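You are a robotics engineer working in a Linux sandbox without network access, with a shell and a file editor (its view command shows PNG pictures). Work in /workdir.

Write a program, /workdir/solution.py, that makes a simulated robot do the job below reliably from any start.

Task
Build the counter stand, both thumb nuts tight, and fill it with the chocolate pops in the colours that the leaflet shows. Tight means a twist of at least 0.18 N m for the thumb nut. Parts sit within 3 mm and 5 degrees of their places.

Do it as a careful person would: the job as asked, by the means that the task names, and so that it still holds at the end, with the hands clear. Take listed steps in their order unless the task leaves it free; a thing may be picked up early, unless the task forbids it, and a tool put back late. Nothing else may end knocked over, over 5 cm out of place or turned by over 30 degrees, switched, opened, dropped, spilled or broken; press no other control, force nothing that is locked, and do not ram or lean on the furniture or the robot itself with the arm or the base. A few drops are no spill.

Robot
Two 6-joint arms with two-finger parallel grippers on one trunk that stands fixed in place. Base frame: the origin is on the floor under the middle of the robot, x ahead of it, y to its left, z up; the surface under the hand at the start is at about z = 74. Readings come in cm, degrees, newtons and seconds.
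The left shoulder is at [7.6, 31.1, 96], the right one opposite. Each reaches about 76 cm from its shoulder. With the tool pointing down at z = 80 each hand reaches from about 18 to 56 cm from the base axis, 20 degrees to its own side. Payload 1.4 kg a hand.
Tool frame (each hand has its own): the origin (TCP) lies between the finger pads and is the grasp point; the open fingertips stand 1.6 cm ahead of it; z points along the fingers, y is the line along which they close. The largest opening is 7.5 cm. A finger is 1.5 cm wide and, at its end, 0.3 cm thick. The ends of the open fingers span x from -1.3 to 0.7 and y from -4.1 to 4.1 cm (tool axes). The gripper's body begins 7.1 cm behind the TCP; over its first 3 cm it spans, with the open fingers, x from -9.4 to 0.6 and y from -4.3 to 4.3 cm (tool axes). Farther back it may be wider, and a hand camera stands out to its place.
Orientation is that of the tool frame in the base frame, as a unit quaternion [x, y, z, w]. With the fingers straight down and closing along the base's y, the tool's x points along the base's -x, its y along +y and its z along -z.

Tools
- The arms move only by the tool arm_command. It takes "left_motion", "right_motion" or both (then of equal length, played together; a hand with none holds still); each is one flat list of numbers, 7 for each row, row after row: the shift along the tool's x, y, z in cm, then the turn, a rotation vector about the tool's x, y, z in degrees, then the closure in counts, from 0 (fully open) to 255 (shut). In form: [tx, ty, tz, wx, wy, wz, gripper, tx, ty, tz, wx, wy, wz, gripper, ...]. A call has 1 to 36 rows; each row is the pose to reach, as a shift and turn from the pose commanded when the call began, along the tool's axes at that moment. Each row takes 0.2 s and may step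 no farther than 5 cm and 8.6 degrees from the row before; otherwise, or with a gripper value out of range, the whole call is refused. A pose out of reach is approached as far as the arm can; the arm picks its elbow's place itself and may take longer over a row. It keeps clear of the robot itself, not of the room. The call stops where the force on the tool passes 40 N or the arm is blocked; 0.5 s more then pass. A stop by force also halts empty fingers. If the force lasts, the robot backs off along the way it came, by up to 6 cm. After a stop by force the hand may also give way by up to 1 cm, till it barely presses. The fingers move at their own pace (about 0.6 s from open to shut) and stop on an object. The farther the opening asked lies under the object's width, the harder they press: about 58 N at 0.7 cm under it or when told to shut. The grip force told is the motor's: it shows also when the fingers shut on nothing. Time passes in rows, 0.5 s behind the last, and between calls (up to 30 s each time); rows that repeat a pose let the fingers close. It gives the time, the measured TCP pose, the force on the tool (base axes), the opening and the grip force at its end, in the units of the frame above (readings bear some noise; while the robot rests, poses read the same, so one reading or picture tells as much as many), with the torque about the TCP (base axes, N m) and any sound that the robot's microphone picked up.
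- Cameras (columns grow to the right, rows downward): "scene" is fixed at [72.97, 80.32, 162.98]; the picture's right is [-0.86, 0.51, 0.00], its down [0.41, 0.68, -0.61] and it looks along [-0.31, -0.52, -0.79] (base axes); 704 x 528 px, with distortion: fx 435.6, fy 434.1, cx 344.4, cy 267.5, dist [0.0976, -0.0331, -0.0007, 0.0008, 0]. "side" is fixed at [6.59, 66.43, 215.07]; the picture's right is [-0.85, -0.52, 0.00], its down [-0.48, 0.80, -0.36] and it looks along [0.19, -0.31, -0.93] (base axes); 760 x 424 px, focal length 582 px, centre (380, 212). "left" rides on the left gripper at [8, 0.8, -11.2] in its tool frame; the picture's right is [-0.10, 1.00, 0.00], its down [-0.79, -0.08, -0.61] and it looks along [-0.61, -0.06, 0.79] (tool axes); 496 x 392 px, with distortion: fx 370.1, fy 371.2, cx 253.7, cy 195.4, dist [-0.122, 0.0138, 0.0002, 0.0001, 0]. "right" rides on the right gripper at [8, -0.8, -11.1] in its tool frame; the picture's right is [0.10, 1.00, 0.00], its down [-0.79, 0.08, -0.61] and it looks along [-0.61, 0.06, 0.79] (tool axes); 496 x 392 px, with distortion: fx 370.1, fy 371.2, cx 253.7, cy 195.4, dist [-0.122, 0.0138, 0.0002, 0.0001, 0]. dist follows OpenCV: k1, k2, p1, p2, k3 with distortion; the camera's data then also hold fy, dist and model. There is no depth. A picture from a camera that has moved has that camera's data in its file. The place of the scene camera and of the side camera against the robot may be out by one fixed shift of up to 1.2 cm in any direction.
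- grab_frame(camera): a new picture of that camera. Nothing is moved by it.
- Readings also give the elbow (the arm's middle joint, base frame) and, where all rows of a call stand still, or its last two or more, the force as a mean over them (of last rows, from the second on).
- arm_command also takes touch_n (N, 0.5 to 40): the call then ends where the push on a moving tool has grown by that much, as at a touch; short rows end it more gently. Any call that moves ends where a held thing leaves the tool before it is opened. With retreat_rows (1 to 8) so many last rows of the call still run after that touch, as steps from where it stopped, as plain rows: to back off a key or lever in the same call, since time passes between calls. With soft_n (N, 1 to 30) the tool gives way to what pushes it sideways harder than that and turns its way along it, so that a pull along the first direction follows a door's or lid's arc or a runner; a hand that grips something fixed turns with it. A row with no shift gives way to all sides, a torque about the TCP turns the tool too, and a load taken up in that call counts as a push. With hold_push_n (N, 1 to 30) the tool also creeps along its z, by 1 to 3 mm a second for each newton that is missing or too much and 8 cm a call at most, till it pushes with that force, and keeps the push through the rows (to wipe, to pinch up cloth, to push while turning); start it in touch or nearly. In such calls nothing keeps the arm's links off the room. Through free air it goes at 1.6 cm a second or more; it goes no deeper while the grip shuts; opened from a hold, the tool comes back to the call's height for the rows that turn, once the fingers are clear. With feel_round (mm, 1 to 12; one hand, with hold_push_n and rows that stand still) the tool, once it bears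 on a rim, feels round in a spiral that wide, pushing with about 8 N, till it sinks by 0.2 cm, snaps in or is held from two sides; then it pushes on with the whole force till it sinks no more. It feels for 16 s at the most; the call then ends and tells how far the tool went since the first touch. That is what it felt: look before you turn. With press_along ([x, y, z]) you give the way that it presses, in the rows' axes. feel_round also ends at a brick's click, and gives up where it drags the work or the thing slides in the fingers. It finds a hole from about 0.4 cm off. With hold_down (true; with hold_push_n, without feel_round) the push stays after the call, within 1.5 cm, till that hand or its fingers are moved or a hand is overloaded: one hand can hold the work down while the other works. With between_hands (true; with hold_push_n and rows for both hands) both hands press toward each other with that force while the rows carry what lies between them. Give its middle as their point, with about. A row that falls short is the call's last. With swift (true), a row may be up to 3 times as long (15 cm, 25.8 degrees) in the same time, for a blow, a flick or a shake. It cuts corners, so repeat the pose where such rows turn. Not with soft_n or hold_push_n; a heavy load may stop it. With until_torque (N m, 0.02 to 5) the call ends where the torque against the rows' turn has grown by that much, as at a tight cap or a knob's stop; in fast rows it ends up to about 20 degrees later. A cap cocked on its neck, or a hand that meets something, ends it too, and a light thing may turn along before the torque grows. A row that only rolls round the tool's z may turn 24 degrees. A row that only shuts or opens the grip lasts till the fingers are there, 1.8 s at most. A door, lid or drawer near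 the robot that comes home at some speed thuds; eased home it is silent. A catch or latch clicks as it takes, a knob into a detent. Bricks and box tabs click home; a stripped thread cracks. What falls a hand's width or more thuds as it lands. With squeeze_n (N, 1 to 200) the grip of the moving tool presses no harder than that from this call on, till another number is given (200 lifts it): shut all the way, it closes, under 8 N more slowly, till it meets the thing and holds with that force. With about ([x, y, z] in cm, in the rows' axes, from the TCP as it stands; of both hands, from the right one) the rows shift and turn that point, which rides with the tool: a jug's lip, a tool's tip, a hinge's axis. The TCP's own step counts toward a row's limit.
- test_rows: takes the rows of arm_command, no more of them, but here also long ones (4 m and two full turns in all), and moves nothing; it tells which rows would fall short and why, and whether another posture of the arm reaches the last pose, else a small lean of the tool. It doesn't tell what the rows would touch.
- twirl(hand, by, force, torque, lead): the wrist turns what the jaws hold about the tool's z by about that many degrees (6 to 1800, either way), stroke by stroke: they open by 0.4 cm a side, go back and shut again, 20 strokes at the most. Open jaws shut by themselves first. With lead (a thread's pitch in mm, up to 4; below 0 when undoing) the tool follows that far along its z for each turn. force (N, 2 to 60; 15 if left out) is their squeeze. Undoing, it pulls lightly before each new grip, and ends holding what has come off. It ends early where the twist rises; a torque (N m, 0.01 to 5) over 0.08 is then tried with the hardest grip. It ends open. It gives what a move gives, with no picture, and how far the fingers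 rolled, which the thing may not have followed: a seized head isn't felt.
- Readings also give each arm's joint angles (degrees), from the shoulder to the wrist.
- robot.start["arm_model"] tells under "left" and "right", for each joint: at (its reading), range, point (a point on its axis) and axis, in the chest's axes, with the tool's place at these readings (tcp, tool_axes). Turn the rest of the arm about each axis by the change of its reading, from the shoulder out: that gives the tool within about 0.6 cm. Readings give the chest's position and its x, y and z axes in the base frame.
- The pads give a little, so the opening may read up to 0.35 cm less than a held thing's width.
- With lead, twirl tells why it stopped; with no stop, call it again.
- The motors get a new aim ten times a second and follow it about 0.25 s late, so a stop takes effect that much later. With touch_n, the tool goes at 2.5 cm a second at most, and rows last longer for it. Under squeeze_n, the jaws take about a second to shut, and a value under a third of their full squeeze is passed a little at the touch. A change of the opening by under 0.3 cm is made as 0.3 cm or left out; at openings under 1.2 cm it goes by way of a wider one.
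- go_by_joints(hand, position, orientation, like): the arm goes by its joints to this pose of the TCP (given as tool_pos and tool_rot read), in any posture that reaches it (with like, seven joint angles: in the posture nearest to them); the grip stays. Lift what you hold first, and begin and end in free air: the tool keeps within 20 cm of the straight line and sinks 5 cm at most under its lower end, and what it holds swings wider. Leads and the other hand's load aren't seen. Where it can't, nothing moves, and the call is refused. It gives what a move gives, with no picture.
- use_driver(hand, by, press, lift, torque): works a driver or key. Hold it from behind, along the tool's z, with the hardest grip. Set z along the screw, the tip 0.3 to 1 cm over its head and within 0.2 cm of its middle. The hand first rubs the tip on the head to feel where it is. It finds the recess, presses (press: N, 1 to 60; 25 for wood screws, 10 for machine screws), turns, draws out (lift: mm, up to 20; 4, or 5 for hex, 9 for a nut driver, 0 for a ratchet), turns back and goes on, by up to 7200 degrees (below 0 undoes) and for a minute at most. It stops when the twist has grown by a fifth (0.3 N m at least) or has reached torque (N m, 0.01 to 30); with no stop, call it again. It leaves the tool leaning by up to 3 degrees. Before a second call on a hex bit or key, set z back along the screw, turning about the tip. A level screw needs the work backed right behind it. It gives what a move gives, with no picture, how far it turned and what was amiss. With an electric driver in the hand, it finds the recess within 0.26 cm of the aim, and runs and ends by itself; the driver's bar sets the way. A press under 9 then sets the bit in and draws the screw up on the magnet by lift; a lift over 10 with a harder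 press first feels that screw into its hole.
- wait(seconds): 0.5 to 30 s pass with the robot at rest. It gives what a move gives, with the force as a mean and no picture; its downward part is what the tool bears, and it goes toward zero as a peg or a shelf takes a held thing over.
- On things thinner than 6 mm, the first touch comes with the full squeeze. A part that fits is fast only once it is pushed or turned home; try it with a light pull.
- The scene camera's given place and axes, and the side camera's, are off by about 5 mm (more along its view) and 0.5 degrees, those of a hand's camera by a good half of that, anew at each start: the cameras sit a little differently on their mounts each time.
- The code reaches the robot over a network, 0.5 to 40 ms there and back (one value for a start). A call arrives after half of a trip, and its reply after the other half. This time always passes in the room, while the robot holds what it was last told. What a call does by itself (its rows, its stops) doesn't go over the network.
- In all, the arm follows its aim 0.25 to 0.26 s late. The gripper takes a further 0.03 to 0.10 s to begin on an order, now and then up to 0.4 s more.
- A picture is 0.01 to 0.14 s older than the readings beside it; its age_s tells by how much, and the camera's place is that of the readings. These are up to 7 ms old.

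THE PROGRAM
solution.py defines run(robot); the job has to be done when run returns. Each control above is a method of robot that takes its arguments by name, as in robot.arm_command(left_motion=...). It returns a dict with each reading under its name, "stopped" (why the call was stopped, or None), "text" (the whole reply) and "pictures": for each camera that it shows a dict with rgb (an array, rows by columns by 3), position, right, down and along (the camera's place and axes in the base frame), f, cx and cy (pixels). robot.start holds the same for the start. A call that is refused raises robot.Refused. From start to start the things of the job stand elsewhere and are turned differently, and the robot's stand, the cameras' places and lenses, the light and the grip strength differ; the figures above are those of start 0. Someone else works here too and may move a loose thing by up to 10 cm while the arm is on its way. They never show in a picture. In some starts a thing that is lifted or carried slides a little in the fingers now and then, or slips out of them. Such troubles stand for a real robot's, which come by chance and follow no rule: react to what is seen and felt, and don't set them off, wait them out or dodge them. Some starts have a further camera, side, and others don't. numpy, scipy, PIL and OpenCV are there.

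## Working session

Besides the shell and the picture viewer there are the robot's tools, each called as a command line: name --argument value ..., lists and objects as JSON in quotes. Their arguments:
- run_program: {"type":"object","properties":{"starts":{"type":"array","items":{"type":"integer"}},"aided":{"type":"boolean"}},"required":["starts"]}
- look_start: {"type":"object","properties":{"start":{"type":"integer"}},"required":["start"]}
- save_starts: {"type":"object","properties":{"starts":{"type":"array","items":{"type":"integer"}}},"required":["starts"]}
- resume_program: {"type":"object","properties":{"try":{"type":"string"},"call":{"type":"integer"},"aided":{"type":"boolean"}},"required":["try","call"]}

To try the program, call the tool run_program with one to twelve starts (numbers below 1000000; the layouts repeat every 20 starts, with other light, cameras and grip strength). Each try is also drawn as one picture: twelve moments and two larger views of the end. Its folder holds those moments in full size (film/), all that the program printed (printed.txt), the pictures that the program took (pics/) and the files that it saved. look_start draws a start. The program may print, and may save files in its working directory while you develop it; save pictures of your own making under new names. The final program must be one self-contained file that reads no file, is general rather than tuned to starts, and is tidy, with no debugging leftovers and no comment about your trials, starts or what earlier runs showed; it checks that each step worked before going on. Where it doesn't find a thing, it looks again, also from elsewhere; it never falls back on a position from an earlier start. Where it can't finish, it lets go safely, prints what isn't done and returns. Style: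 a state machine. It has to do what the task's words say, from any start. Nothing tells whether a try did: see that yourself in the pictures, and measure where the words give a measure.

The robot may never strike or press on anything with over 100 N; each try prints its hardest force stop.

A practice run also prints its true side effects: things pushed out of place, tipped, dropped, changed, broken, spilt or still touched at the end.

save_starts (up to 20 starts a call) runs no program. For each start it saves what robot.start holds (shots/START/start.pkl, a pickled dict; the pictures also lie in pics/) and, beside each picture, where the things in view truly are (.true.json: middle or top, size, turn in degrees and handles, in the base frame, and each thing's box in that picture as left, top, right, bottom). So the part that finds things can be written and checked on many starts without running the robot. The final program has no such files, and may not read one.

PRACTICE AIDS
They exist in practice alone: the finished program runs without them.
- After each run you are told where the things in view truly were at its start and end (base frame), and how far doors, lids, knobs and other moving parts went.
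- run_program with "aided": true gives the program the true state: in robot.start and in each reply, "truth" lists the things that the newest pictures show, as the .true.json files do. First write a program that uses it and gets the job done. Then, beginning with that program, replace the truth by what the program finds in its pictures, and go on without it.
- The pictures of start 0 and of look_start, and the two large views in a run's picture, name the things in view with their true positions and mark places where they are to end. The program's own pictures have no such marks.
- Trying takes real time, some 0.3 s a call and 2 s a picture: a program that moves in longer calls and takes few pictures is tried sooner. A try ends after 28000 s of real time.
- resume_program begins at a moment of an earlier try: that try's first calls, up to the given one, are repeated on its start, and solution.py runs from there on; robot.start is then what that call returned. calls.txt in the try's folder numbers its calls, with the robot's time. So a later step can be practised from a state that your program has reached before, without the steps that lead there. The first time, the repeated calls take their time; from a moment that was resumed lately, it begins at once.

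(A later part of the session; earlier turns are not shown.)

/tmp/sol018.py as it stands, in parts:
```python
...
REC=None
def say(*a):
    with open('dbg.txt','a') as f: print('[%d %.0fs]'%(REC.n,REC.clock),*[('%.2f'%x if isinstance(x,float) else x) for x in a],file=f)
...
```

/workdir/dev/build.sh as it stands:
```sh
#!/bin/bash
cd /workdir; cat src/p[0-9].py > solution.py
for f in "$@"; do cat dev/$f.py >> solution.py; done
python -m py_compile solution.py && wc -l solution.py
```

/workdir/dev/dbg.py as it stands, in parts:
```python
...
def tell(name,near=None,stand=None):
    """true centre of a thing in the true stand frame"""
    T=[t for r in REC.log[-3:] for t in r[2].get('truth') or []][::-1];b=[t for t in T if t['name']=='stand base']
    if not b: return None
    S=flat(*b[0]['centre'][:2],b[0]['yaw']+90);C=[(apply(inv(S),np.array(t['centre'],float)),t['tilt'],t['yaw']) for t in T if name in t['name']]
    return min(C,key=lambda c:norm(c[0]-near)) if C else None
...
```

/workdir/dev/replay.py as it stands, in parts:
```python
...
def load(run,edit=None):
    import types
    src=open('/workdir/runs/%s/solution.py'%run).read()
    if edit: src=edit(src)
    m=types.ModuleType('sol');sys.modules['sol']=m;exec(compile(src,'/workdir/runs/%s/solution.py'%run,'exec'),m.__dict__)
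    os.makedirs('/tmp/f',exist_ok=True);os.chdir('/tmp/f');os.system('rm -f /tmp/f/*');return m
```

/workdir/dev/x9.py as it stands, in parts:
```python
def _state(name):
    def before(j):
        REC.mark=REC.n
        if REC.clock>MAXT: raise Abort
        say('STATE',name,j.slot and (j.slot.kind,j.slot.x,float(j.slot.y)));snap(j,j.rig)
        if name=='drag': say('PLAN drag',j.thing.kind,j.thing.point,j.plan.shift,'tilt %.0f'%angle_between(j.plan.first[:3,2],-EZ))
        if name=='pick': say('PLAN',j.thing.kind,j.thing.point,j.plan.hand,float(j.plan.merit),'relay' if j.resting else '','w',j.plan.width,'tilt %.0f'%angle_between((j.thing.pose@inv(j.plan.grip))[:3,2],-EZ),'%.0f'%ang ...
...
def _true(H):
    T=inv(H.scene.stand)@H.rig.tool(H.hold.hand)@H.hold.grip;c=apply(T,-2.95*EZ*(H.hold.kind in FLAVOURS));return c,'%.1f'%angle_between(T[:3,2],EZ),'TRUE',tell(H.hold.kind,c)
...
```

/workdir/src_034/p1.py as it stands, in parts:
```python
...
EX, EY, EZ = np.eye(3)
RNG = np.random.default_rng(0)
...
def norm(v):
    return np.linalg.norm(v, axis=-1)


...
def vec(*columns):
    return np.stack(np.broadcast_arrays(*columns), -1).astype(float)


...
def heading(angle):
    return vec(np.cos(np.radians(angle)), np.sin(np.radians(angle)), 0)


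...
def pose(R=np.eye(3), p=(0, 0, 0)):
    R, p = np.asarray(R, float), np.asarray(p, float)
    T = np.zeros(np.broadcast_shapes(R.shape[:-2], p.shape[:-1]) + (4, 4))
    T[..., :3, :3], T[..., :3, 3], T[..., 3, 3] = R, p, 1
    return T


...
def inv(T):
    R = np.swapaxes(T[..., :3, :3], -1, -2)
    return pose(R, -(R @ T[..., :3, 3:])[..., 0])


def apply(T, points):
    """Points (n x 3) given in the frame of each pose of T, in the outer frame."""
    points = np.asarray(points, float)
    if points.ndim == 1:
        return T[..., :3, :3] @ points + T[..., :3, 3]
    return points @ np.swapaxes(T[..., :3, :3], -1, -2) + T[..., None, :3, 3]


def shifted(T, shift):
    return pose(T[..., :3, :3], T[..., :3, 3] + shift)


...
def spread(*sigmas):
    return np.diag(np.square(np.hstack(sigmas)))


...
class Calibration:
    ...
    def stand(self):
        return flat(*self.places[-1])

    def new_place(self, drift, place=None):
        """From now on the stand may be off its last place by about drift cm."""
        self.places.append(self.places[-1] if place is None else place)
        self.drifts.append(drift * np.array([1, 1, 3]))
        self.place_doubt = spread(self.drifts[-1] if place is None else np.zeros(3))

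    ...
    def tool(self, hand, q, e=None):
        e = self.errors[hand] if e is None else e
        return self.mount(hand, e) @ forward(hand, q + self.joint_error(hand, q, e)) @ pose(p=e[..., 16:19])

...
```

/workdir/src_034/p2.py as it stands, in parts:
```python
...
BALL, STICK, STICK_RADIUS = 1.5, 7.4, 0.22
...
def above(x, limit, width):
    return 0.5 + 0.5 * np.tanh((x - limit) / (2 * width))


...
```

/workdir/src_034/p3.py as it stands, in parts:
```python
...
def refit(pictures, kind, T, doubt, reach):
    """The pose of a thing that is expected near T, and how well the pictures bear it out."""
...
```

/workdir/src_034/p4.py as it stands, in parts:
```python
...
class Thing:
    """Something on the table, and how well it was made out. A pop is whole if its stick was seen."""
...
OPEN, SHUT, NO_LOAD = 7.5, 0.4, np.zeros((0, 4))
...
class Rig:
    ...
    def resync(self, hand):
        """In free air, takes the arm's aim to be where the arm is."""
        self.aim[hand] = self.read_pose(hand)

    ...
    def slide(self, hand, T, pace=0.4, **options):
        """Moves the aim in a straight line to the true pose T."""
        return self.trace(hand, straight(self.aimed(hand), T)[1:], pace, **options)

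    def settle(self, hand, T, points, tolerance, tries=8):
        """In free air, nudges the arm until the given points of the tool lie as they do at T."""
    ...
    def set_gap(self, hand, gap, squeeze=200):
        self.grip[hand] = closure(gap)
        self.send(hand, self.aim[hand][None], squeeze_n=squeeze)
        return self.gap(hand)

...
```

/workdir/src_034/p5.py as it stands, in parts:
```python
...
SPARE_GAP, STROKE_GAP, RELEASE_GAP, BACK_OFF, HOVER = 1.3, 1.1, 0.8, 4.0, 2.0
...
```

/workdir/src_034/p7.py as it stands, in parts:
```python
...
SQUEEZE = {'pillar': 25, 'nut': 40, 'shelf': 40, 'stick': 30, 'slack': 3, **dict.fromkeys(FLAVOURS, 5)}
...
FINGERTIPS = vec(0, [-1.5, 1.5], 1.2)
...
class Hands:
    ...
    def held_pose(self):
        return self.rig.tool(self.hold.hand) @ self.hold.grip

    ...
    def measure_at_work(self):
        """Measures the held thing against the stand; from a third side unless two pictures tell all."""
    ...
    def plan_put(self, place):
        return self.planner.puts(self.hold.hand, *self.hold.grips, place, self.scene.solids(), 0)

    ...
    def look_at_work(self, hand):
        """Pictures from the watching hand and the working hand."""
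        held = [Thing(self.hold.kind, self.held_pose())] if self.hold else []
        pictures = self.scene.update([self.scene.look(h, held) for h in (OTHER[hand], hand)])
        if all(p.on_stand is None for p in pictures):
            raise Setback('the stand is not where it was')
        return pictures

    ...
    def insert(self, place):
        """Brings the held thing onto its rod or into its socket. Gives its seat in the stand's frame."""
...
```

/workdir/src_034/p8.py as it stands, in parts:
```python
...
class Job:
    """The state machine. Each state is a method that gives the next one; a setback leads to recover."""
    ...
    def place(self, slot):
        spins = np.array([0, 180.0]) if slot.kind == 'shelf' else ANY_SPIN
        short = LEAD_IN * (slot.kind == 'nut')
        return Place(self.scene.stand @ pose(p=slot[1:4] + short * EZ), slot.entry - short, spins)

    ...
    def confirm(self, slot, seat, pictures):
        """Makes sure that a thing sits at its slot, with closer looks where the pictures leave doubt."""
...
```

```bash
cd /workdir; grep -n "^class Rig" src/p4.py; sed -n '/^class Rig/,$p' src/p4.py | sed -n 1,175p
```

```text
171:class Rig:
class Rig:
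    """The two arms and their cameras, spoken to in true poses."""

    def __init__(self, robot):
        self.robot, self.reply, self.calibration = robot, robot.start, Calibration()
        self.aim = {hand: self.read_pose(hand) for hand in HANDS}
        self.grip = {hand: closure(self.gap(hand) + 0.1) for hand in HANDS}
        self.load = {hand: NO_LOAD for hand in HANDS}
        self.lenses, self.rested = {}, True

    def read_pose(self, hand):
        return pose(Rotation.from_quat(self.reply[hand + '_tool_rot']).as_matrix(), self.reply[hand + '_tool_pos'])

    def q(self, hand):
        return inverse(hand, self.read_pose(hand))[0]

    def tool(self, hand):
        return self.calibration.tool(hand, self.q(hand))

    def eye(self, hand):
        return self.calibration.camera(hand, self.q(hand))[:3, 3]

    def posture(self, hand, T):
        return self.calibration.joints(hand, T)[0]

    def gap(self, hand):
        return self.reply[hand + '_finger_gap']

    def grip_force(self, hand):
        return self.reply[hand + '_gripper_force']

    def twist(self, hand):
        """The torque on the tool about the upright."""
        return self.reply[hand + '_moment'][2]

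    def spheres(self, hand, q=None, gap=None, load=None):
        """Spheres over an arm and what it holds; by default as it stands now."""
        q = self.q(hand) if q is None else q
        own = [hand_spheres(hand, self.gap(hand) if gap is None else gap), self.load[hand] if load is None else load]
        return np.concatenate([link_spheres(hand, q), place_spheres(self.calibration.tool(hand, q), np.vstack(own))], -2)

    def arm_solids(self, hand, spare=1.5):
        """An arm as an obstacle to the other one."""
        coarse = np.vstack([vec([0, -1.5, -2, -7, -2, -7], [0, 0, 3, 3, -3, -3], [0, -3, -7, -7, -7, -7], 3.5),
                            [[-4.4, 0, -13, 4], [8.5, 0, -12, 2], [3.5, 0, -12, 2]], self.load[hand]])
        spheres = np.vstack([link_spheres(hand, self.q(hand)), place_spheres(self.tool(hand), coarse)])
        return [globe(s[:3], s[3] + spare) for s in spheres]

    def room(self, hand, q, solids, gap=None, load=None):
        """The clearance of postures from the solids, the robot's body and the own upper arm."""
        if np.size(q) > 9000:
            return np.concatenate([self.room(hand, part, solids, gap, load) for part in np.array_split(q, np.size(q) // 4000)])
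        spheres = self.spheres(hand, q, gap, load)
        own = norm(spheres[..., :3, None, :3] - spheres[..., None, 12:, :3]) - 5.5 - spheres[..., None, 12:, 3]
        return np.minimum(clearance(spheres[..., 2:, :], solids + ROBOT_BODY), own.min((-1, -2)))

    def send(self, hand, poses, **options):
        """Plays poses, as the arm reads them, one in each row. Tells whether all were played or a torque ended them."""
        for first in range(0, len(poses), 36):
            batch = poses[first:first + 36]
            steps = inv(self.aim[hand]) @ batch
            rows = np.column_stack([steps[:, :3, 3], rotvec(steps[:, :3, :3]), np.full(len(batch), self.grip[hand])])
            self.reply = self.robot.arm_command(**{hand + '_motion': rows.ravel().tolist()}, **options)
            self.aim[hand], self.rested = batch[-1], False
            if self.reply['stopped']:
                self.resync(hand)
                if 'torque' in self.reply['stopped']:
                    return False
                raise Setback(self.reply['stopped'].split(';')[0])
        return True

    def follow(self, hand, path, pace=1.0, **options):
        """Moves through a dense path of postures at a share of the top speed, easing in and out."""
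        poses = np.concatenate([self.aim[hand][None], forward(hand, path)])
        twists = twist_to(poses[:-1], poses[1:])
        swings = np.abs(np.diff(inverse(hand, poses)[0][:, :4], axis=0)).max(1)
        spans = np.max([norm(twists[:, 3:]) / 4.6, norm(twists[:, :3]) / 8, swings / 7], 0) + 1e-9
        marks = np.append(0, np.cumsum(spans))
        speed = np.ones(1)
        while len(speed) < 2 or speed.sum() * pace < marks[-1]:
            rows = np.arange(len(speed) + 1)
            speed = np.minimum(1, 0.3 * (1 + np.minimum(rows, rows[::-1])))
        wanted = np.cumsum(speed) / speed.sum() * marks[-1]
        at = np.minimum(np.searchsorted(marks, wanted) - 1, len(spans) - 1)
        return self.send(hand, twisted(poses[at], twists[at] * ((wanted - marks[at]) / spans[at])[:, None]), **options)

    def resync(self, hand):
        """In free air, takes the arm's aim to be where the arm is."""
        self.aim[hand] = self.read_pose(hand)

    def aimed(self, hand):
        """The true pose that the arm is aiming at."""
        return self.calibration.tool(hand, inverse(hand, self.aim[hand])[0])

    def trace(self, hand, poses, pace=0.4, **options):
        return self.follow(hand, self.calibration.joints(hand, poses)[0], pace, **options)

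    def slide(self, hand, T, pace=0.4, **options):
        """Moves the aim in a straight line to the true pose T."""
        return self.trace(hand, straight(self.aimed(hand), T)[1:], pace, **options)

    def settle(self, hand, T, points, tolerance, tries=8):
        """In free air, nudges the arm until the given points of the tool lie as they do at T."""
        for attempt in range(tries + 1):
            now = self.tool(hand)
            miss = norm((apply(now, points) - apply(T, points)) * [1, 1, 0.4]).max()
            if miss < tolerance or attempt == tries:
                return miss
            self.resync(hand)
            self.slide(hand, twisted(now, twist_to(now, T) * (1 if attempt == 0 else 0.7)), 0.3)

    def set_gap(self, hand, gap, squeeze=200):
        self.grip[hand] = closure(gap)
        self.send(hand, self.aim[hand][None], squeeze_n=squeeze)
        return self.gap(hand)

    def route(self, hand, goal, solids):
        """A dense free path of postures from the present one to the goal, short and roomy; or None."""
        start = self.q(hand)
        groups = [[solid for solid in solids if isinstance(solid, Unknown) == unknown] for unknown in (False, True)]
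        groups = [(group, self.room(hand, np.array([start, goal]), group)) for group in groups if group]

        def raised(q):
            T = self.calibration.tool(hand, q)
            inward = unit((shoulder(hand) - T[:3, 3]) * [1, 1, 0])
            shifts = np.array([up * EZ + back * inward for up in (4, 9, 16) for back in (0, 4, 10)])
            options, margin = self.calibration.joints(hand, shifted(T, shifts))
            return [[]] + [[option] for option in options[margin > 0]]

        middles = RNG.uniform([-25, -35, -35, 0, -30, -30], [25, 25, 35, 85, 30, 30], (12, 6))
        middles[:, [0, 5]] += (start + goal)[[0, 5]] / 2
        middles = [[]] + [[q] for q in np.clip(middles, JOINT_LOW + 3, JOINT_HIGH - 3)]
        routes = [[start] + a + m + b + [goal] for a in raised(start) for m in middles for b in raised(goal)]
        lengths = [sum(effort(a, b) + 0.2 for a, b in zip(stops, stops[1:])) for stops in routes]
        tips, known = self.calibration.tool(hand, np.array([start, goal]))[:, :3, 3], {}

        def spare(a, b):
            """The least clearance on a leg, apart from what is owed to the tightness of the ends."""
            key = a.tobytes() + b.tobytes()
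            if key not in known:
                path = joint_line([a, b], 1.8)
                away = norm(self.calibration.tool(hand, path)[:, None, :3, 3] - tips)
                rooms = [(self.room(hand, path, group), (ends - 0.15 + 0.2 * away).min(1)) for group, ends in groups]
                known[key] = min(room[room < owed].min(initial=FAR) for room, owed in rooms)
            return known[key]

        best, cheapest = None, np.inf
        for length, stops in sorted(zip(lengths, routes), key=lambda pair: pair[0]):
            least = FAR
            for a, b in zip(stops, stops[1:]):
                if least > 0.7 and length + (FAR - least) ** 2 < cheapest:
                    least = min(least, spare(a, b))
            if least > 0.7 and length + (FAR - least) ** 2 < cheapest:
                best, cheapest = joint_line(stops), length + (FAR - least) ** 2
        return best

    def reach(self, hand, goal, solids, pace=1.0, apart=2.0):
        """Goes to a posture through free air, if there is a way; the other arm makes room if it is not so far apart."""
        other = OTHER[hand]

        def way(least):
            free = clearance(self.spheres(hand, goal), self.arm_solids(other, least), 0) > 0
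            return self.route(hand, goal, solids + self.arm_solids(other)) if free else None

        path = way(apart)
        if path is None:
            if not len(self.load[other]) and effort(self.q(other), PARKED[other]) > 0.2:
                self.go_along(other, self.route(other, PARKED[other], solids + self.arm_solids(hand)))
            path = way(2.0)
        return self.go_along(hand, path, pace)

    def travel(self, hand, goal, solids, pace=1.0):
        """Goes to a posture with room to work, if need be by way of the parked one."""
        if not self.reach(hand, goal, solids, pace, 7):
            if not all(self.reach(hand, q, solids, pace, 7) for q in (PARKED[hand], goal)):
```

```bash
cd /workdir/runs; grep -n "STATE put\|STATE pick\|INSOCK" 032_start220/dbg.txt | tail -28; awk -F'[[ ]' '$2>=a && $2<=b' a=760 b=800 032_start220/dbg.txt | grep -v ' cam ' | cut -c1-190
```

```text
548:[552 957s] STATE pick ('ruby', 4.2, -8.100000000000001)
558:[562 975s] STATE put ('ruby', 4.2, -8.100000000000001)
587:[588 1014s] INSOCK True
595:[594 1019s] STATE pick ('white', 4.2, -2.7)
605:[606 1041s] STATE put ('white', 4.2, -2.7)
646:[641 1091s] INSOCK True
654:[647 1096s] STATE pick ('milk', 4.2, 2.7)
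665:[659 1114s] STATE put ('milk', 4.2, 2.7)
706:[693 1160s] INSOCK True
714:[699 1166s] STATE pick ('ruby', 4.2, 8.100000000000001)
725:[712 1190s] STATE put ('ruby', 4.2, 8.100000000000001)
751:[736 1221s] INSOCK True
759:[742 1227s] STATE pick ('white', -4.2, -10.8)
770:[754 1244s] STATE put ('white', -4.2, -10.8)
799:[781 1282s] INSOCK True
807:[787 1287s] STATE pick ('milk', -4.2, -5.4)
818:[800 1311s] STATE put ('milk', -4.2, -5.4)
843:[824 1346s] INSOCK True
851:[830 1352s] STATE pick ('ruby', -4.2, 0.0)
860:[840 1371s] STATE put ('ruby', -4.2, 0.0)
895:[872 1419s] INSOCK True
903:[878 1424s] STATE pick ('white', -4.2, 5.4)
927:[902 1458s] STATE pick ('white', -4.2, 5.4)
937:[913 1476s] STATE put ('white', -4.2, 5.4)
979:[950 1540s] INSOCK True
987:[956 1546s] STATE pick ('milk', -4.2, 10.8)
996:[966 1560s] STATE put ('milk', -4.2, 10.8)
1021:[988 1594s] INSOCK True
[761 1264s]  refit white [-0.63 -2.8  -0.96  0.21 -0.13  0.14] 0.50
[761 1264s]  MEAS [ -3.78 -10.84  11.3 ] 2.9 TRUE (array([ -3.72, -10.84,  11.2 ]), 3, 93.0)
[762 1266s]   slide left aim-now [-0.29  0.23  0.02  0.04  0.01  0.21] at [36.96 11.04 87.17] F [ 0. -0. -0.]
[765 1267s]  refit white [-0.03  0.21  0.07  0.1   0.07 -0.01] 0.54
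[765 1267s]  MEAS [ -4.18 -10.67  10.22] 0.3 TRUE (array([ -4.13, -10.65,  10.2 ]), 0, 94.0)
[766 1269s]   slide left aim-now [-0.09 -0.33 -0.02  0.02 -0.1  -0.12] at [36.9  11.05 86.38] F [-0.  1. -0.]
[767 1270s]   slide left aim-now [-0.15 -0.53 -0.03  0.02 -0.15 -0.08] at [36.93 11.04 85.9 ] F [-0.  0. -0.]
[768 1271s]   slide left aim-now [-0.21 -0.72 -0.04  0.01 -0.11 -0.12] at [36.95 10.94 85.69] F [0. 2. 1.]
[769 1272s]   slide left aim-now [ 0.32 -0.33 -0.   -0.15  0.02 -0.17] at [37.11 10.82 85.49] F [-0.  0.  0.]
[770 1273s]   slide left aim-now [ 0.28 -0.11  0.09 -0.13  0.01 -0.12] at [36.97 10.93 85.18] F [ 0. -0.  2.]
[771 1274s]   slide left aim-now [ 0.24  0.04  0.33 -0.08  0.11 -0.19] at [36.88 10.85 85.01] F [-0.  0.  1.]
[772 1275s]   slide left aim-now [ 0.3  -0.44  0.15  0.03  0.04 -0.05] at [36.79 10.98 84.58] F [-0.  0.  0.]
[773 1276s]   slide left aim-now [ 0.25 -0.35  0.16  0.03  0.03 -0.14] at [36.89 10.98 84.25] F [0. 0. 0.]
[774 1277s]   slide left aim-now [ 0.15 -0.35  0.09  0.07  0.01 -0.04] at [36.87 10.98 83.88] F [-1. -0.  0.]
[775 1278s]   slide left aim-now [ 0.15 -0.33 -0.04  0.05  0.02 -0.04] at [36.92 10.95 83.63] F [-1.  1.  1.]
[776 1279s]   slide left aim-now [ 0.24 -0.12  0.01 -0.    0.01 -0.29] at [36.97 10.96 83.62] F [-1.  0.  1.]
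[777 1280s]   slide left aim-now [ 0.59  0.44 -0.22 -0.12  0.   -0.52] at [37.05 10.97 83.6 ] F [-0. -0.  2.]
[778 1281s]   slide left aim-now [ 1.09  1.2  -0.62 -0.25  0.13 -0.75] at [37.09 10.84 83.58] F [-0.  1.  2.]
[778 1281s] LOWER white 0.01 mouth 1.80 [ 0.65  1.02 -0.5  -0.16  0.11 -0.01] [ -3.98 -10.93   6.67] 1.2 TRUE (array([ -4.02, -10.85,   6.6 ]), 1, 96.0)
[781 1282s]  refit white [-0.55  1.45  0.46 -0.11  0.15  0.01] 0.61
[781 1282s]  MEAS [ -4.08 -10.78   6.63] 1.2 TRUE (array([ -4.02, -10.85,   6.6 ]), 1, 96.0)
[781 1282s] INSOCK True
[782 1283s]   slide left aim-now [ 0.02  0.16 -0.2   0.02  0.01 -0.2 ] at [37.09 10.86 83.61] F [0. 0. 2.]
[783 1284s]   gap left (np.float64(3.8),) 3.80 0.10
[784 1286s]   slide left aim-now [ 0.02 -0.35 -0.1  -0.03 -0.   -0.04] at [33.81 10.5  84.31] F [ 1.  0. -2.]
[787 1287s]  refit white [-0.47  0.14 -0.    0.12 -0.03  0.05] 0.66
[787 1287s] SEEN white [ 0.12 -0.03  0.05] tilt 0.5 0.66 True TRUE (array([ -4.02, -10.85,   6.7 ]), 0, 97.0)
[787 1287s] STATE pick ('milk', -4.2, -5.4)
[787 1287s] PLAN milk [22.66 48.35 75.5 ] left 34.49  w 3.00 tilt 35 46
[788 1290s]   gap left (np.float64(4.3), 3) 4.29 0.00
[792 1301s]  refit milk [0.23 0.36 0.03 0.01 0.13 0.45] 0.66
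[794 1304s]   slide left aim-now [ 0.35  0.06 -0.23  0.02  0.31  0.12] at [22.33 48.43 76.4 ] F [-0. -0.  1.]
[795 1305s]   slide left aim-now [ 0.04 -0.    0.02 -0.13 -0.18 -0.11] at [22.48 48.83 76.6 ] F [ 0. -1.  1.]
[796 1306s]   slide left aim-now [-0.1   0.1  -0.1   0.   -0.01  0.02] at [22.39 48.78 76.53] F [ 1.  1. -1.]
[797 1308s]   gap left (0, 5) 2.93 6.30
[798 1310s]   slide left aim-now [ 0.1  -0.01  0.07 -0.03  0.11  0.07] at [22.37 48.57 79.44] F [ 0.  0. -0.]
[800 1311s]  refit milk [ 0.55  0.51  0.79 -0.01 -0.02  0.05] 0.52
[800 1311s]  MEAS [-18.07  24.74   4.44] 79.6 TRUE (array([-18.27,  24.58,   3.9 ]), 80, -121.0)
[800 1311s] STATE put ('milk', -4.2, -5.4)
```

```bash
cd /workdir; grep -n "RELEASE_GAP\|SPARE_GAP" src/p[1-6].py; sed -n '/^def refit(/,/^def spot/p' src/p3.py | head -120; sed -n '/    def look(/,/    def close_look/p' src/p6.py | head -90; grep -n "def new_place" -A12 src/p1.py
```

```text
src/p5.py:13:SPARE_GAP, STROKE_GAP, RELEASE_GAP, BACK_OFF, HOVER = 1.3, 1.1, 0.8, 4.0, 2.0
src/p5.py:30:    tips = np.vstack([finger_corners(side, width + SPARE_GAP)[0] for side in (1, -1)])
src/p5.py:116:        merits[fit] += self.tightness(hand, ways[fit], widths[fit] + SPARE_GAP, solids + thing.solids, 0.2 - 0.6 * bold)
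src/p5.py:136:            final = totals[batch] + self.tightness(hand, ways[batch], widths[which[batch]] + RELEASE_GAP, solids, least)
src/p5.py:190:        own, fingers = spheres_of(hold.kind), place_spheres(inv(hold.grip), finger_spheres(hold.width + RELEASE_GAP))
def refit(pictures, kind, T, doubt, reach):
    """The pose of a thing that is expected near T, and how well the pictures bear it out."""
    if kind in FLAVOURS:
        seen, merit = refit_pop(pictures, kind, T, doubt, reach)
        return (seen, merit) if merit > 0.35 else refit_pop(pictures, kind, T, doubt, reach, 'any')
    fit = fit_thing(pictures, SHAPES[kind], T, doubt, reach)
    return fit.pose, max(likeness(pictures, kind, fit), borne_out(fit, slice(1, None)) ** 2)


def shows_stick(picture, flavour, T):
    """Whether a picture shows a good length of the stick of a pop at T."""
    return fit_thing([picture], SHAPES[flavour], T, spread([0.5] * 3, [0.05] * 3), 3).support[0, 1, 0] > 16


def crosswise(eyes, others, point):
    """The sines of the angles, seen from above, between the eyes' and the others' lines to a point."""
    a, b = (unit((np.reshape(v, (-1, 3)) - point) * [1, 1, 0]) for v in (eyes, others))
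    return norm(np.cross(a[:, None], b))


def fit_pop(pictures, flavour, ball):
    """The pose of a pop that lies or leans about a ball, and whether its stick was made out."""
    stick, score = find_stick(pictures, ball, flavour, lying(np.arange(0, 360, 1.5)))
    if score < 0.65 or ball[2] > TABLE + BALL + 0.5:
        other, other_score = find_stick(pictures, ball, flavour, DIRECTIONS[ball[2] + STICK * DIRECTIONS[:, 2] > TABLE - 0.3])
        if other_score > score + 0.12 or ball[2] > TABLE + BALL + 0.5:
            stick, score = other, other_score
    T = along(ball, -stick)
    return fit_thing(pictures, SHAPES[flavour], T, spread([4] * 3, [0.2] * 3), 4).pose, score > 0.25


# For each small kind: its radius, and the heights at which its middle is looked for.
SMALL = {'pillar': (1.2, (1.5, 2.8, 4.1)), 'nut': (1.4, (1.5, 2.8, 9.6)),
         **{flavour: (BALL, (1.5, 2.8, 4.1, 6.0, 8.2, 9.6)) for flavour in FLAVOURS}}
LOOKALIKES = ('pillar', 'milk')


def blobs(pictures, view):
    """Round patches in the colours of the small kinds, as kind and point, the best borne out first."""
    found = []
    for height in SMALL['milk'][1]:
        kinds = [kind for kind in SMALL if height in SMALL[kind][1]]
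        colours, seen = view.lay(pictures, lambda p: np.dstack([p.colour(SHAPES[k][0].colour) for k in kinds]), height)
        for kind, colour in zip(kinds, np.moveaxis(colours, -1, 0)):
            disc = view.stencil(lambda x, y: np.hypot(x, y) < SMALL[kind][0] - 0.2, 4)
            ring = view.stencil(lambda x, y: np.abs(np.hypot(x, y) - SMALL[kind][0] - 1.2) < 0.5, 4)
            score = cv2.filter2D(np.ascontiguousarray(colour), -1, disc / disc.sum() - ring / ring.sum())
            peaks = (score > 0.22) & (score == ndimage.maximum_filter(score, int(2.4 / view.step) | 1))
            ranks = score[peaks] * np.minimum(seen[peaks], 4) ** 0.5 * (1 if height == BALL else 0.7)
            found += [(rank, kind, point) for rank, point in zip(ranks, view.points(height)[peaks])]
    return [blob[1:] for blob in sorted(found, key=lambda blob: -blob[0])]


def floor_under(point, solids):
    """The height of whatever lies under a point."""
    heights = np.arange(TABLE, point[2], 0.1)
    return heights[distance(vec(*point[:2], heights), solids) < 0].max(initial=TABLE)


def first_guesses(kind, point, floor):
    """Poses that a small thing about a point may have, with their doubt and a handicap."""
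    if kind in FLAVOURS:
        return [(pose(p=point), spread([0.01] * 3, [0.8, 0.8, 0.25 if point[2] < TABLE + 2 else 0.7]), 0)]
    radius, half = ROUND[kind]
    return [(flat(*point[:2], 0, floor + half), spread([0.3, 0.3, 0.01], [0.8, 0.8, 0.25]), 0)] + [
        (along([*point[:2], floor + radius], heading(yaw)), spread([1, 1, 15], [0.8, 0.8, 0.25]), 0.12)
        for yaw in range(105, 270, 30)]


def identify(pictures, kinds, point, floor):
    """The thing of one of the kinds that best suits the pictures about a point."""
    options = [(handicap, kind, T, doubt) for kind in kinds for T, doubt, handicap in first_guesses(kind, point, floor)]
    best = Thing(None, None, -1)
    for handicap, kind, T, doubt in sorted(options, key=lambda option: option[0]):
        if not handicap or best.merit < 0.5:
            fit = fit_thing(pictures, SHAPES[kind][:1], T, doubt, 12)
            best = max(best, Thing(kind, fit.pose, likeness(pictures, kind, fit) - handicap), key=lambda thing: thing.merit)
    return best


def before_page(eye, point, leaflet):
    """Whether a point, seen from the eye, has the leaflet's drawings behind it."""
    a, b = apply(inv(leaflet @ PAGE), [eye, point])
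    _, y, z = a + (b - a) * a[0] / (a[0] - b[0])
    return a[0] < b[0] and abs(y) < 20.5 and 1 < z < 30


def spot(pictures, view, solids, leaflet):
    def look(self, hand, held=None, roughly=False):
        picture = self.rig.picture(hand)
        if self.calibration.places:
            self.register(picture, held, roughly)
        return picture

    def register(self, picture, held=None, roughly=False):
        """Fits a picture to the stand, which also improves the calibration.

        For work at the stand, held lists what is in the hands; a small part of the stand will do then.
        """
        stand, camera, doubt, free = self.stand, picture.camera, picture.doubt, picture.free
        sigma = np.sqrt(np.diag(doubt))
        reach = 3 + 14 * norm(sigma[:3]) + 28 * norm(sigma[3:])
        unsure = roughly and reach > 22
        if unsure:
            picture.camera = aim_at_stand(picture, self.stand_shape, stand)
        picture.free = picture.apart_from([thing for thing in self.built if thing.kind != 'shelf'] + (held or []))
        seen, weight, agree = fit_camera(picture, self.stand_shape, stand, min(reach, 22))
        picture.free, count, share = free, agree.sum(), agree.sum() / max(len(agree), 1)
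        if unsure:
            ends = picture.sees(apply(stand, grid([-5, 0, 5], [-16, 16], [1]))).reshape(3, 2).any(0).all()
            good = ends and count >= 50 and share > 0.6
        else:
            good = count >= 50 and share > 0.45 or held is not None and share > 0.35 and count >= max(4 / share ** 3, 12)
        if not good:
            picture.camera, picture.doubt = camera, doubt
            return False
        picture.on_stand = inv(stand) @ picture.camera
        self.calibration.add_sight(picture.hand, picture.q, seen, weight)
        picture.camera = self.stand @ picture.on_stand
        return True

    def update(self, pictures):
        """Brings the cameras of pictures in line with the latest calibration."""
        for p in pictures:
            if p.on_stand is None:
                p.camera, p.doubt = self.calibration.camera(p.hand, p.q), self.calibration.camera_doubt(p.hand, p.q)
            else:
                p.camera = self.stand @ p.on_stand
        return pictures

    def go_to_best(self, hand, postures, merits, solids):
        """Goes to the best of the postures that is free, if there is one."""
        ranked = postures[np.argsort(-merits)[:np.isfinite(merits).sum()]][:600]
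        return any(self.rig.reach(hand, q, solids) for q in ranked[self.rig.room(hand, ranked, solids) > 1.5][:40:8])

    def look_from(self, hand, postures, merits, solids, roughly=False):
        if not self.go_to_best(hand, postures, merits, solids):
            raise Setback('no place to look from')
        return self.look(hand, roughly=roughly)

    def share_in_view(self, hand, cameras, points):
        """Which points each camera pose would have in the free part of its picture."""
        lens, local = self.rig.lenses[hand], apply(inv(cameras), points)
        free = open_view(lens, hand, round(self.rig.gap(hand), 1))
        return (sample(free, lens.project(local)) > 0.9) & (local[..., 2] > 5)

    def measure_fingers(self, hand):
        """Learns from the open fingertips how the camera sits on the hand."""
        self.rig.set_gap(hand, OPEN)
        picture = self.rig.picture(hand)
        picture.camera, picture.doubt = camera_mount(hand), spread(Calibration.SIGMA[19:])
        picture.free, picture.blockers = np.ones_like(picture.free), picture.blockers[:0]
        seen, weight, agree = fit_camera(picture, FINGERTIP_SHAPE, np.eye(4), 20)
        if agree.mean() > 0.45:
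            weight = weight @ np.linalg.inv(np.eye(6) + spread([0.1] * 3, [0.05] * 3) @ weight)
            self.calibration.finger_sights[hand].append((twist_to(camera_mount(hand), seen), weight))
        self.rig.set_gap(hand, SHUT)

    def base_views(self, hand, T, near):
        """Postures that look at a base at T, with merits for seeing all of it from above."""
        postures, cameras = self.rig.viewpoints(hand, apply(T, 2 * EZ), near, 48, 40)
        whole = self.share_in_view(hand, cameras, apply(T, grid([-9, 0, 9], [-18, -6, 6, 18], [2]))).mean(1)
        return postures, whole + unit(cameras[:, :3, 3] - T[:3, 3])[:, 2]

    def find_stand(self, hands=HANDS):
        """Looks over the table until a picture shows the base well."""
        model = self.calibration
        guess = self.stand if model.places else flat(46, 20)
        for attempt in range(12):
            hand = min(hands, key=lambda h: norm(shoulder(h) - guess[:3, 3]))
            postures, merits = self.base_views(hand, guess, 40)
            merits = 10 * merits - effort(self.rig.q(hand), postures)
            picture = self.look_from(hand, postures, merits, self.unexplored(), True)
            if picture.on_stand is not None:
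                return
            score, T = match_stand([picture], Overhead([15, -50], [85, 90], 0.5))
            if score > 0.6:
                if model.places and T[:3, 0] @ self.stand[:3, 0] < 0:
205:    def new_place(self, drift, place=None):
206-        """From now on the stand may be off its last place by about drift cm."""
207-        self.places.append(self.places[-1] if place is None else place)
208-        self.drifts.append(drift * np.array([1, 1, 3]))
209-        self.place_doubt = spread(self.drifts[-1] if place is None else np.zeros(3))
210-
211-    @staticmethod
212-    def joint_error(hand, q, e):
213-        frames = joint_frames(hand, q)
214-        weight = apply(frames[5], [6, 0, 0])
215-        levers = vec(0, *[np.cross(weight - frames[j][..., :3, 3], frames[j][..., :3, :3] @ JOINT_AXES[j])[..., 2]
216-                          for j in range(1, 5)], 0)
217-        return e[..., :6] + levers * vec(0, *np.moveaxis(e[..., 6:10], -1, 0), 0)
```

```bash
cd /workdir; sed -n 1,175p src/p5.py
```

```text
# ------------------------------------------------------------------------------------ planning

# A place for a thing: its pose there, from how high above it the thing is lowered, and the turns
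# about its axis with which it may sit there.
Place = namedtuple('Place', 'pose entry spins')
Plan = namedtuple('Plan', 'hand grip width target merit')
Drag = namedtuple('Drag', 'hand first shift')

ANY_SPIN, NO_SPIN = np.arange(0, 360, 10.0), np.zeros(1)
TILTS = np.concatenate([np.arange(-42, 43, 7.0), np.outer([-1, 1], [47, 50, 52, 54, 56, 59, 65]).ravel()])
SPARE_GAP, STROKE_GAP, RELEASE_GAP, BACK_OFF, HOVER = 1.3, 1.1, 0.8, 4.0, 2.0
STROKE_STEP, LEAN, HANDY_REACH = 5.0, 12, 65


def handy(point):
    return min(norm((point - shoulder(hand))[:2]) for hand in HANDS) < HANDY_REACH


def pinches(centres, closings, width, floor, lift, penalty=0.0, pad=(0, 0, 0.7)):
    """Tool poses that pinch at centres along closing directions, at all tilts about these directions.

    The tool rises by up to lift to keep its tips above the floor. Gives poses, widths and penalties.
    """
    centres, y = (np.repeat(v, len(TILTS), 0) for v in np.broadcast_arrays(centres, closings))
    down = unit(y * y[:, 2:] - EZ)
    z = (rot(y * np.resize(TILTS, len(y))[:, None]) @ down[..., None])[..., 0]
    tools = along(centres, z, np.cross(y, z)) @ pose(p=-np.array(pad))
    tips = np.vstack([finger_corners(side, width + SPARE_GAP)[0] for side in (1, -1)])
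    rise = np.maximum(floor - apply(tools, tips)[..., 2].min(1), 0) / -down[:, 2]
    keep = rise <= lift
    return shifted(tools, -down * rise[:, None])[keep], np.full(keep.sum(), width), (penalty + 3 * rise)[keep]


def leaning(directions, angle):
    return np.vstack([unit(directions + sign * np.tan(np.radians(angle)) * EZ) for sign in (1, -1)])


def pop_grips(T):
    ball, axis, around = T[:3, 3], T[:3, 2], heading(ANY_SPIN)
    sets = [pinches(ball, y[np.abs(y @ axis) < 0.66], 2 * BALL, TABLE + 0.3, 0.3, penalty, (0, 0, pad))
            for y, penalty, pad in ((around, 0, 0.7), (leaning(around, 8), 0.5, 0.7), (leaning(around, 15), 6, 1.1))]
    lengthwise = around[np.abs(around @ axis) > 0.7]
    over_stick = unit(lengthwise - 0.3 * np.sign(lengthwise @ axis)[:, None] * EZ)
    sets.append(pinches(ball, over_stick, 2 * BALL, TABLE + 0.27, 0.42, 10, (0, 0, 1.1)))
    across = unit(np.cross(axis, EZ)) * [[1], [-1]] if abs(axis[2]) < 0.9 else around @ T[:3, :3].T
    for down in (2.8, 3.6, 4.6, 5.6):
        tools, widths, penalties = pinches(ball - down * axis, across, 2 * STICK_RADIUS, TABLE + 0.25, 0.85, 5 + down)
        free = clearance(place_spheres(tools, finger_spheres(2 * STICK_RADIUS)), [globe(ball, BALL)], 0) > 0.3
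        sets.append((tools[free], widths[free], penalties[free]))
    return sets


def shelf_grips(T):
    across, slope = heading(ANY_SPIN) @ T[:3, :3].T, abs(T[2, 0])
    floor = max(T[2, 3] - SHELF_THICK / 2 - 2 * slope, TABLE + 0.28)
    edges = unit(across[[0, 18]] * [1, 1, 0.75])
    sets = [pinches(apply(T, [0, y, 0.2]), edges, 4.0, floor, 0.6 + slope, y * y) for y in (0, -1.5, 1.5, -3, 3)]
    return sets + [pinches(apply(T, [0, y, 1.6]), across, 1.4, T[2, 3] + 0.8, 0.4, 12) for y in SHELF_ROW[1:3]]


def round_grips(T, radius, half):
    """Grips with the pads, and with the very tips; far off, those would only push the thing farther."""
    axis, across = T[:3, 2], heading(ANY_SPIN) @ T[:3, :3].T
    level, centre = across[np.abs(across[:, 2]) < 0.2], T[:3, 3] + (half / 2 - 0.15) * axis * np.round(axis[2])
    floor = max(T[2, 3] - (half if abs(axis[2]) > 0.5 else radius), TABLE) + 0.28
    penalty = 12 if handy(centre) else 36
    return [pinches(centre, level, 2 * radius, floor, 0.55),
            pinches(centre, level, 2 * radius, floor, 0.3, penalty, (-0.2, 0, 1.35)),
            pinches(centre, leaning(level, 13), 2 * radius, floor, 0.7, penalty + 5, (-0.2, 0, 1.35))]


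def grips(thing):
    """The ways to grip a thing: tool poses, gripped widths and penalties."""
    if thing.kind in ROUND:
        sets = round_grips(thing.pose, *ROUND[thing.kind])
    else:
        sets = (shelf_grips if thing.kind == 'shelf' else pop_grips)(thing.pose)
    return [np.concatenate(column) for column in zip(*sets)]


def ease(margin):
    """The merit of a posture with this leeway."""
    return np.where(margin > 1, 10 * np.tanh(margin / 14), -np.inf)


class Planner:
    """Chooses grips, hands and resting places that keep clear of everything, and shuns grips tried in vain."""

    def __init__(self, rig):
        self.rig, self.joints = rig, rig.calibration.joints
        self.tried = []

    def tightness(self, hand, tools, gap, solids, least=0.2):
        """The merit of the clearance that the arm has through each row of tool poses."""
        q = self.joints(hand, tools)[0]
        room = np.empty(len(tools))
        for width in np.unique(gap):
            chosen = np.broadcast_to(gap, room.shape) == width
            room[chosen] = self.rig.room(hand, q[chosen], solids, width, NO_LOAD).min(1)
        return np.where(room > least, 12 * np.minimum(room, 0.7), -np.inf)

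    def takes(self, hand, thing, solids, bold=False):
        """The grips with which a hand can take a thing, as its poses in the tool's frame, widths and merits.

        Bold grips may be poor ones, or graze what is next to the thing.
        """
        tools, widths, penalties = grips(thing)
        for tool in self.tried:
            penalties = penalties + 12 * np.exp(-norm(twist_to(tool, tools) / np.repeat([30, 3], 3)) ** 2)
        ways = np.stack([tools, tools @ pose(p=-1.3 * EZ), tools @ pose(p=-2.6 * EZ), tools @ pose(p=-BACK_OFF * EZ),
                         shifted(tools, 2.5 * EZ)], 1)
        merits = ease(self.joints(hand, ways)[1].min(1)) - penalties
        fit = np.isfinite(merits)
        merits[fit] += self.tightness(hand, ways[fit], widths[fit] + SPARE_GAP, solids + thing.solids, 0.2 - 0.6 * bold)
        fit = np.isfinite(merits) if bold else merits > -16
        return inv(tools[fit]) @ thing.pose, widths[fit], merits[fit]

    def puts(self, hand, held, widths, merits, place, solids, least=0.2):
        """The best plan to put a thing at a place, for its poses in the tool's frame; or None."""
        targets = place.pose @ pose(rot(vec(0, 0, place.spins)))
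        tools = (targets[None] @ inv(held)[:, None]).reshape(-1, 4, 4)
        which, spin = np.divmod(np.arange(len(tools)), len(targets))
        within = (self.joints(hand, tools)[1] > 1) & (np.abs(tools[:, 2, 1]) < 0.7)
        tools, which, spin = tools[within], which[within], spin[within]
        ways = np.stack([tools, tools @ pose(p=-1.7 * EZ), tools @ pose(p=-3.4 * EZ),
                         shifted(tools, place.entry / 2 * EZ), shifted(tools, (place.entry + 2.5) * EZ)], 1)
        totals = merits[which] + 1.5 * ease(self.joints(hand, ways)[1].min(1)) - LEAN * (1 + tools[:, 2, 2])
        order = np.argsort(-totals + RNG.uniform(0, 2, len(totals)))[:np.isfinite(totals).sum()]
        best = None
        for first in range(0, min(len(order), 3000), 150):
            batch = order[first:first + 150]
            if best and best.merit > totals[batch].max() + 6:
                break
            final = totals[batch] + self.tightness(hand, ways[batch], widths[which[batch]] + RELEASE_GAP, solids, least)
            k = batch[final.argmax()]
            if final.max() > (best.merit if best else -np.inf):
                best = Plan(hand, held[which[k]], widths[which[k]], targets[spin[k]], final.max())
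        return best

    def direct(self, thing, place, solids, later=()):
        """The best plan to take a thing and put it at a place in one grip; or None."""
        plans = []
        for hand in HANDS:
            held, widths, merits = self.takes(hand, thing, solids + list(later))
            plans.append(len(held) and self.puts(hand, held, widths, merits, place, solids))
        return max(filter(None, plans), key=lambda plan: plan.merit, default=None)

    def can_take(self, thing, solids):
        return any(len(self.takes(hand, thing, solids)[0]) for hand in HANDS)

    def resting_places(self, thing, spots, solids):
        """Random places at which a small thing could be set down with room all round it.

        A nut that is upside down is righted by way of its edge.
        """
        kind, quarters = thing.kind, round(angle_between(thing.pose[:3, 2], EZ) / 90) * (thing.kind == 'nut')
        for spot in RNG.permutation(spots):
            if kind in FLAVOURS:
                T = along(spot + BALL * EZ, -lying(RNG.uniform(-1, 1) * RNG.choice([75, 75, 180])))
            else:
                tilt = 90 * RNG.integers(quarters + 1)
                T = pose(rot(tilt * heading(RNG.uniform(0, 360))), spot + ROUND[kind][int(tilt != 90)] * EZ)
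            spheres = place_spheres(T, spheres_of(kind))
            if clearance(spheres, solids, 0) > 2.4 and norm((spots - spheres[-1, :3])[:, :2]).min() < 1.5:
                yield Place(T, 0.5, ANY_SPIN)

    def relay(self, holds, thing, place, spots, solids, later):
        """The best plan to set a thing down where it can be taken to its place, with the solids that stand later.

        The holds are, by hand, the thing's poses in the tool's frame with widths and merits.
        """
        plans = []
        for tried, rest in enumerate(self.resting_places(thing, spots, solids) if thing.kind != 'shelf' else []):
```

```bash
cd /workdir; cat > dev/x13.py <<'E'
MODE='pops';MAXT=9000
PLAY=0.09
def lean_of(T,S):
    T=inv(S)@T;tip=apply(T,-STICK*EZ)[:2]
    return np.degrees((T[:2,3]-tip*min(1,PLAY/norm(tip)))/STICK)
def stand_up(H,seat):
    rig,hold=H.rig,H.hold;hand=hold.hand;z=H.held_pose()[2,3]
    for k in range(4):
        T=H.held_pose();S=H.scene.stand@seat;l=lean_of(T,S)
        say('XLEAN',k,l,'%.1f'%norm(l),'ball',(inv(S)@T)[:3,3],*_true(H))
        if k and norm(l)<0.8: return
        if hold.by_ball:
            goal=shifted(rig.tool(hand),[*(S[:2,3]-T[:2,3]),z-0.05-T[2,3]]);pts=hold.grip[None,:3,3]
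        else:
            goal=H.above(seat,z-0.05-S[2,3]);pts=apply(hold.grip,vec(0,0,[0,-STICK]))
        m=rig.settle(hand,goal,pts,0.07,6);say('XSETTLE',float(m))
        H.scene.calibration.new_place(0.05);H.measure_at_work()
def put(j):
    H,rig,scene,slot=j.hands,j.rig,j.scene,j.slot;hold=H.hold;hand=hold.hand;place=j.place(slot)
    if H.plan_put(place) is None: return j.put_aside
    seat=H.insert(place)
    for cycle in range(3):
        REC.mark=REC.n
        stand_up(H,seat);before=_true(H)[-1]
        rig.set_gap(hand,hold.width+RELEASE_GAP);T=H.held_pose()
        P=H.look_at_work(hand);seen,merit=refit(P,hold.kind,T,spread([4]*3,[.4,.4,.1]),18)
        l=lean_of(seen,scene.stand@seat)
        say('XOPEN w',hold.width,'ytilt %.0f'%np.degrees(np.arcsin(rig.tool(hand)[2,1])),'before',before and before[1],'lean %.1f'%norm(l),float(merit),'after',_true(H)[-1][1])
        if cycle<2:
            share=1 if hold.by_ball else .5
            rig.settle(hand,shifted(rig.tool(hand),share*(seen-T)[:3,3]*[1,1,0]),FINGERTIPS,.15,2)
            hold.gap=rig.set_gap(hand,0,SQUEEZE[hold.kind if hold.by_ball else 'stick']);hold.grip=inv(rig.tool(hand))@seen
            if norm(l)<2: rig.slide(hand,shifted(rig.tool(hand),.45*heading(RNG.uniform(0,360))),.3)
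            H.measure_at_work()
    H.hold,rig.load[hand]=None,NO_LOAD
    rig.resync(hand);rig.slide(hand,rig.tool(hand)@pose(p=-3.4*EZ),.3)
    scene.mounted[slot]=Thing(slot.kind,seat);j.confirm(slot,seat,H.look_at_work(hand));j.done.add(slot)
    say('XALL',[(tell('pop',np.array(s[1:4])-2.95*EZ) or [0,-1])[1] for s in j.slots if s in j.done])
    return j.choose
Job.put=put;_state('put')
E
dev/build.sh dbg x9 x13
```

```text
2761 solution.py
```

run_program --starts '[415,418]' --aided true

```text
start 415: the program ran to its end; ended at 883 s after 777 calls; force stops 0; side effects: none; picture: runs/035_start415/film.png
truly, at the start (base frame, cm): stand base middle [44.0, 10.0, 78.7], turned -90.0 degrees; stand shelf middle [30.2, 9.4, 76.6], turned -99.0 degrees; wooden pillar middle [62.5, 11.9, 76.5], turned 30.0 degrees; wooden pillar middle [32.2, -13.6, 76.5], turned -150.0 degrees; milk chocolate pop middle [55.5, 20.2, 74.9], turned 172.0 degrees; white chocolate pop middle [41.3, -9.9, 74.9], turned 99.0 degrees; ruby chocolate pop middle [43.3, -38.3, 74.9], turned 117.0 degrees; milk chocolate pop middle [35.8, 34.9, 74.9], turned -108.0 degrees; white chocolate pop middle [37.9, 29.9, 74.9], turned -55.0 degrees; ruby chocolate pop middle [50.7, -14.8, 74.9], turned -72.0 degrees; milk chocolate pop middle [53.6, 39.1, 76.5], turned 25.0 degrees; white chocolate pop middle [44.1, 51.1, 76.5], turned -26.0 degrees; ruby chocolate pop middle [59.1, -2.7, 74.9], turned 73.0 degrees; thumb nut middle [55.1, 4.4, 74.8], turned 113.0 degrees; thumb nut middle [62.6, -15.4, 74.8], turned 113.0 degrees; drying block middle [41.3, 45.9, 75.3], turned -98.0 degrees
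truly, at the end (base frame, cm): stand base middle [44.1, 10.0, 78.7], turned -90.0 degrees; stand shelf middle [30.2, 9.4, 76.6], turned -99.0 degrees; wooden pillar middle [62.5, 11.9, 76.5], turned 30.0 degrees; wooden pillar middle [32.2, -13.6, 76.5], turned -150.0 degrees; milk chocolate pop middle [55.5, 20.2, 74.9], turned 172.0 degrees; white chocolate pop middle [41.3, -9.9, 74.9], turned 99.0 degrees; ruby chocolate pop middle [39.6, 10.3, 80.6], turned 131.0 degrees; milk chocolate pop middle [40.0, 21.1, 80.7], turned -10.0 degrees; white chocolate pop middle [40.3, 15.3, 80.6], turned -5.0 degrees; ruby chocolate pop middle [50.7, -14.8, 74.9], turned -72.0 degrees; milk chocolate pop middle [39.8, 4.2, 80.6], turned -23.0 degrees; white chocolate pop middle [39.5, -0.6, 80.6], turned -4.0 degrees; ruby chocolate pop middle [59.1, -2.7, 74.9], turned 73.0 degrees; thumb nut middle [55.1, 4.4, 74.8], turned 113.0 degrees; thumb nut middle [62.6, -15.4, 74.8], turned 113.0 degrees; drying block middle [41.3, 45.9, 75.3], turned -98.0 degrees
The stand is built and filled.

start 418: the program ran to its end; ended at 1295 s after 1071 calls; force stops 0; side effects: none; picture: runs/035_start418/film.png
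truly, at the start (base frame, cm): stand base middle [43.8, 16.5, 78.7], turned -89.0 degrees; stand shelf middle [30.6, 16.1, 76.6], turned -90.0 degrees; wooden pillar middle [55.1, 24.5, 76.5], turned 5.0 degrees; wooden pillar middle [34.9, -31.5, 76.5], turned 142.0 degrees; milk chocolate pop middle [58.0, 35.7, 74.9], turned 45.0 degrees; white chocolate pop middle [62.2, -2.0, 74.9], turned -54.0 degrees; ruby chocolate pop middle [31.7, -5.1, 74.9], turned -128.0 degrees; milk chocolate pop middle [32.1, 38.6, 74.9], turned -119.0 degrees; white chocolate pop middle [63.9, 43.7, 74.9], turned -177.0 degrees; ruby chocolate pop middle [53.7, -28.3, 74.9], turned 134.0 degrees; milk chocolate pop middle [32.0, 55.5, 74.9], turned 106.0 degrees; white chocolate pop middle [43.1, 58.8, 74.9], turned 134.0 degrees; ruby chocolate pop middle [46.5, -5.0, 74.9], turned -5.0 degrees; thumb nut middle [45.6, 36.8, 74.8], turned -130.0 degrees; thumb nut middle [48.5, -3.5, 74.8], turned 94.0 degrees; drying block middle [41.5, -17.5, 75.3], turned -90.0 degrees
truly, at the end (base frame, cm): stand base middle [44.9, 17.3, 78.7], turned -92.0 degrees; stand shelf middle [30.6, 16.1, 76.6], turned -90.0 degrees; wooden pillar middle [55.1, 24.5, 76.5], turned 5.0 degrees; wooden pillar middle [34.9, -31.5, 76.5], turned 142.0 degrees; milk chocolate pop middle [58.0, 35.7, 74.9], turned 45.0 degrees; white chocolate pop middle [40.0, 6.9, 80.6], turned -150.0 degrees; ruby chocolate pop middle [40.8, 17.8, 80.6], turned -24.0 degrees; milk chocolate pop middle [40.5, 12.4, 80.6], turned -8.0 degrees; white chocolate pop middle [63.9, 43.7, 74.9], turned -177.0 degrees; ruby chocolate pop middle [53.7, -28.3, 74.9], turned 134.0 degrees; milk chocolate pop middle [41.2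, 28.4, 80.7], turned -8.0 degrees; white chocolate pop middle [40.9, 23.2, 80.6], turned 77.0 degrees; ruby chocolate pop middle [46.5, -5.0, 74.9], turned -5.0 degrees; thumb nut middle [45.6, 36.8, 74.8], turned -130.0 degrees; thumb nut middle [48.5, -3.5, 74.8], turned 94.0 degrees; drying block middle [41.5, 47.5, 75.3], turned -90.0 degrees
pick: the white lies otherwise than planned for
set_down: stopped in row 8 (left hand): the held thing left the tool
put: the milk left the hand
The stand is built and filled.
```

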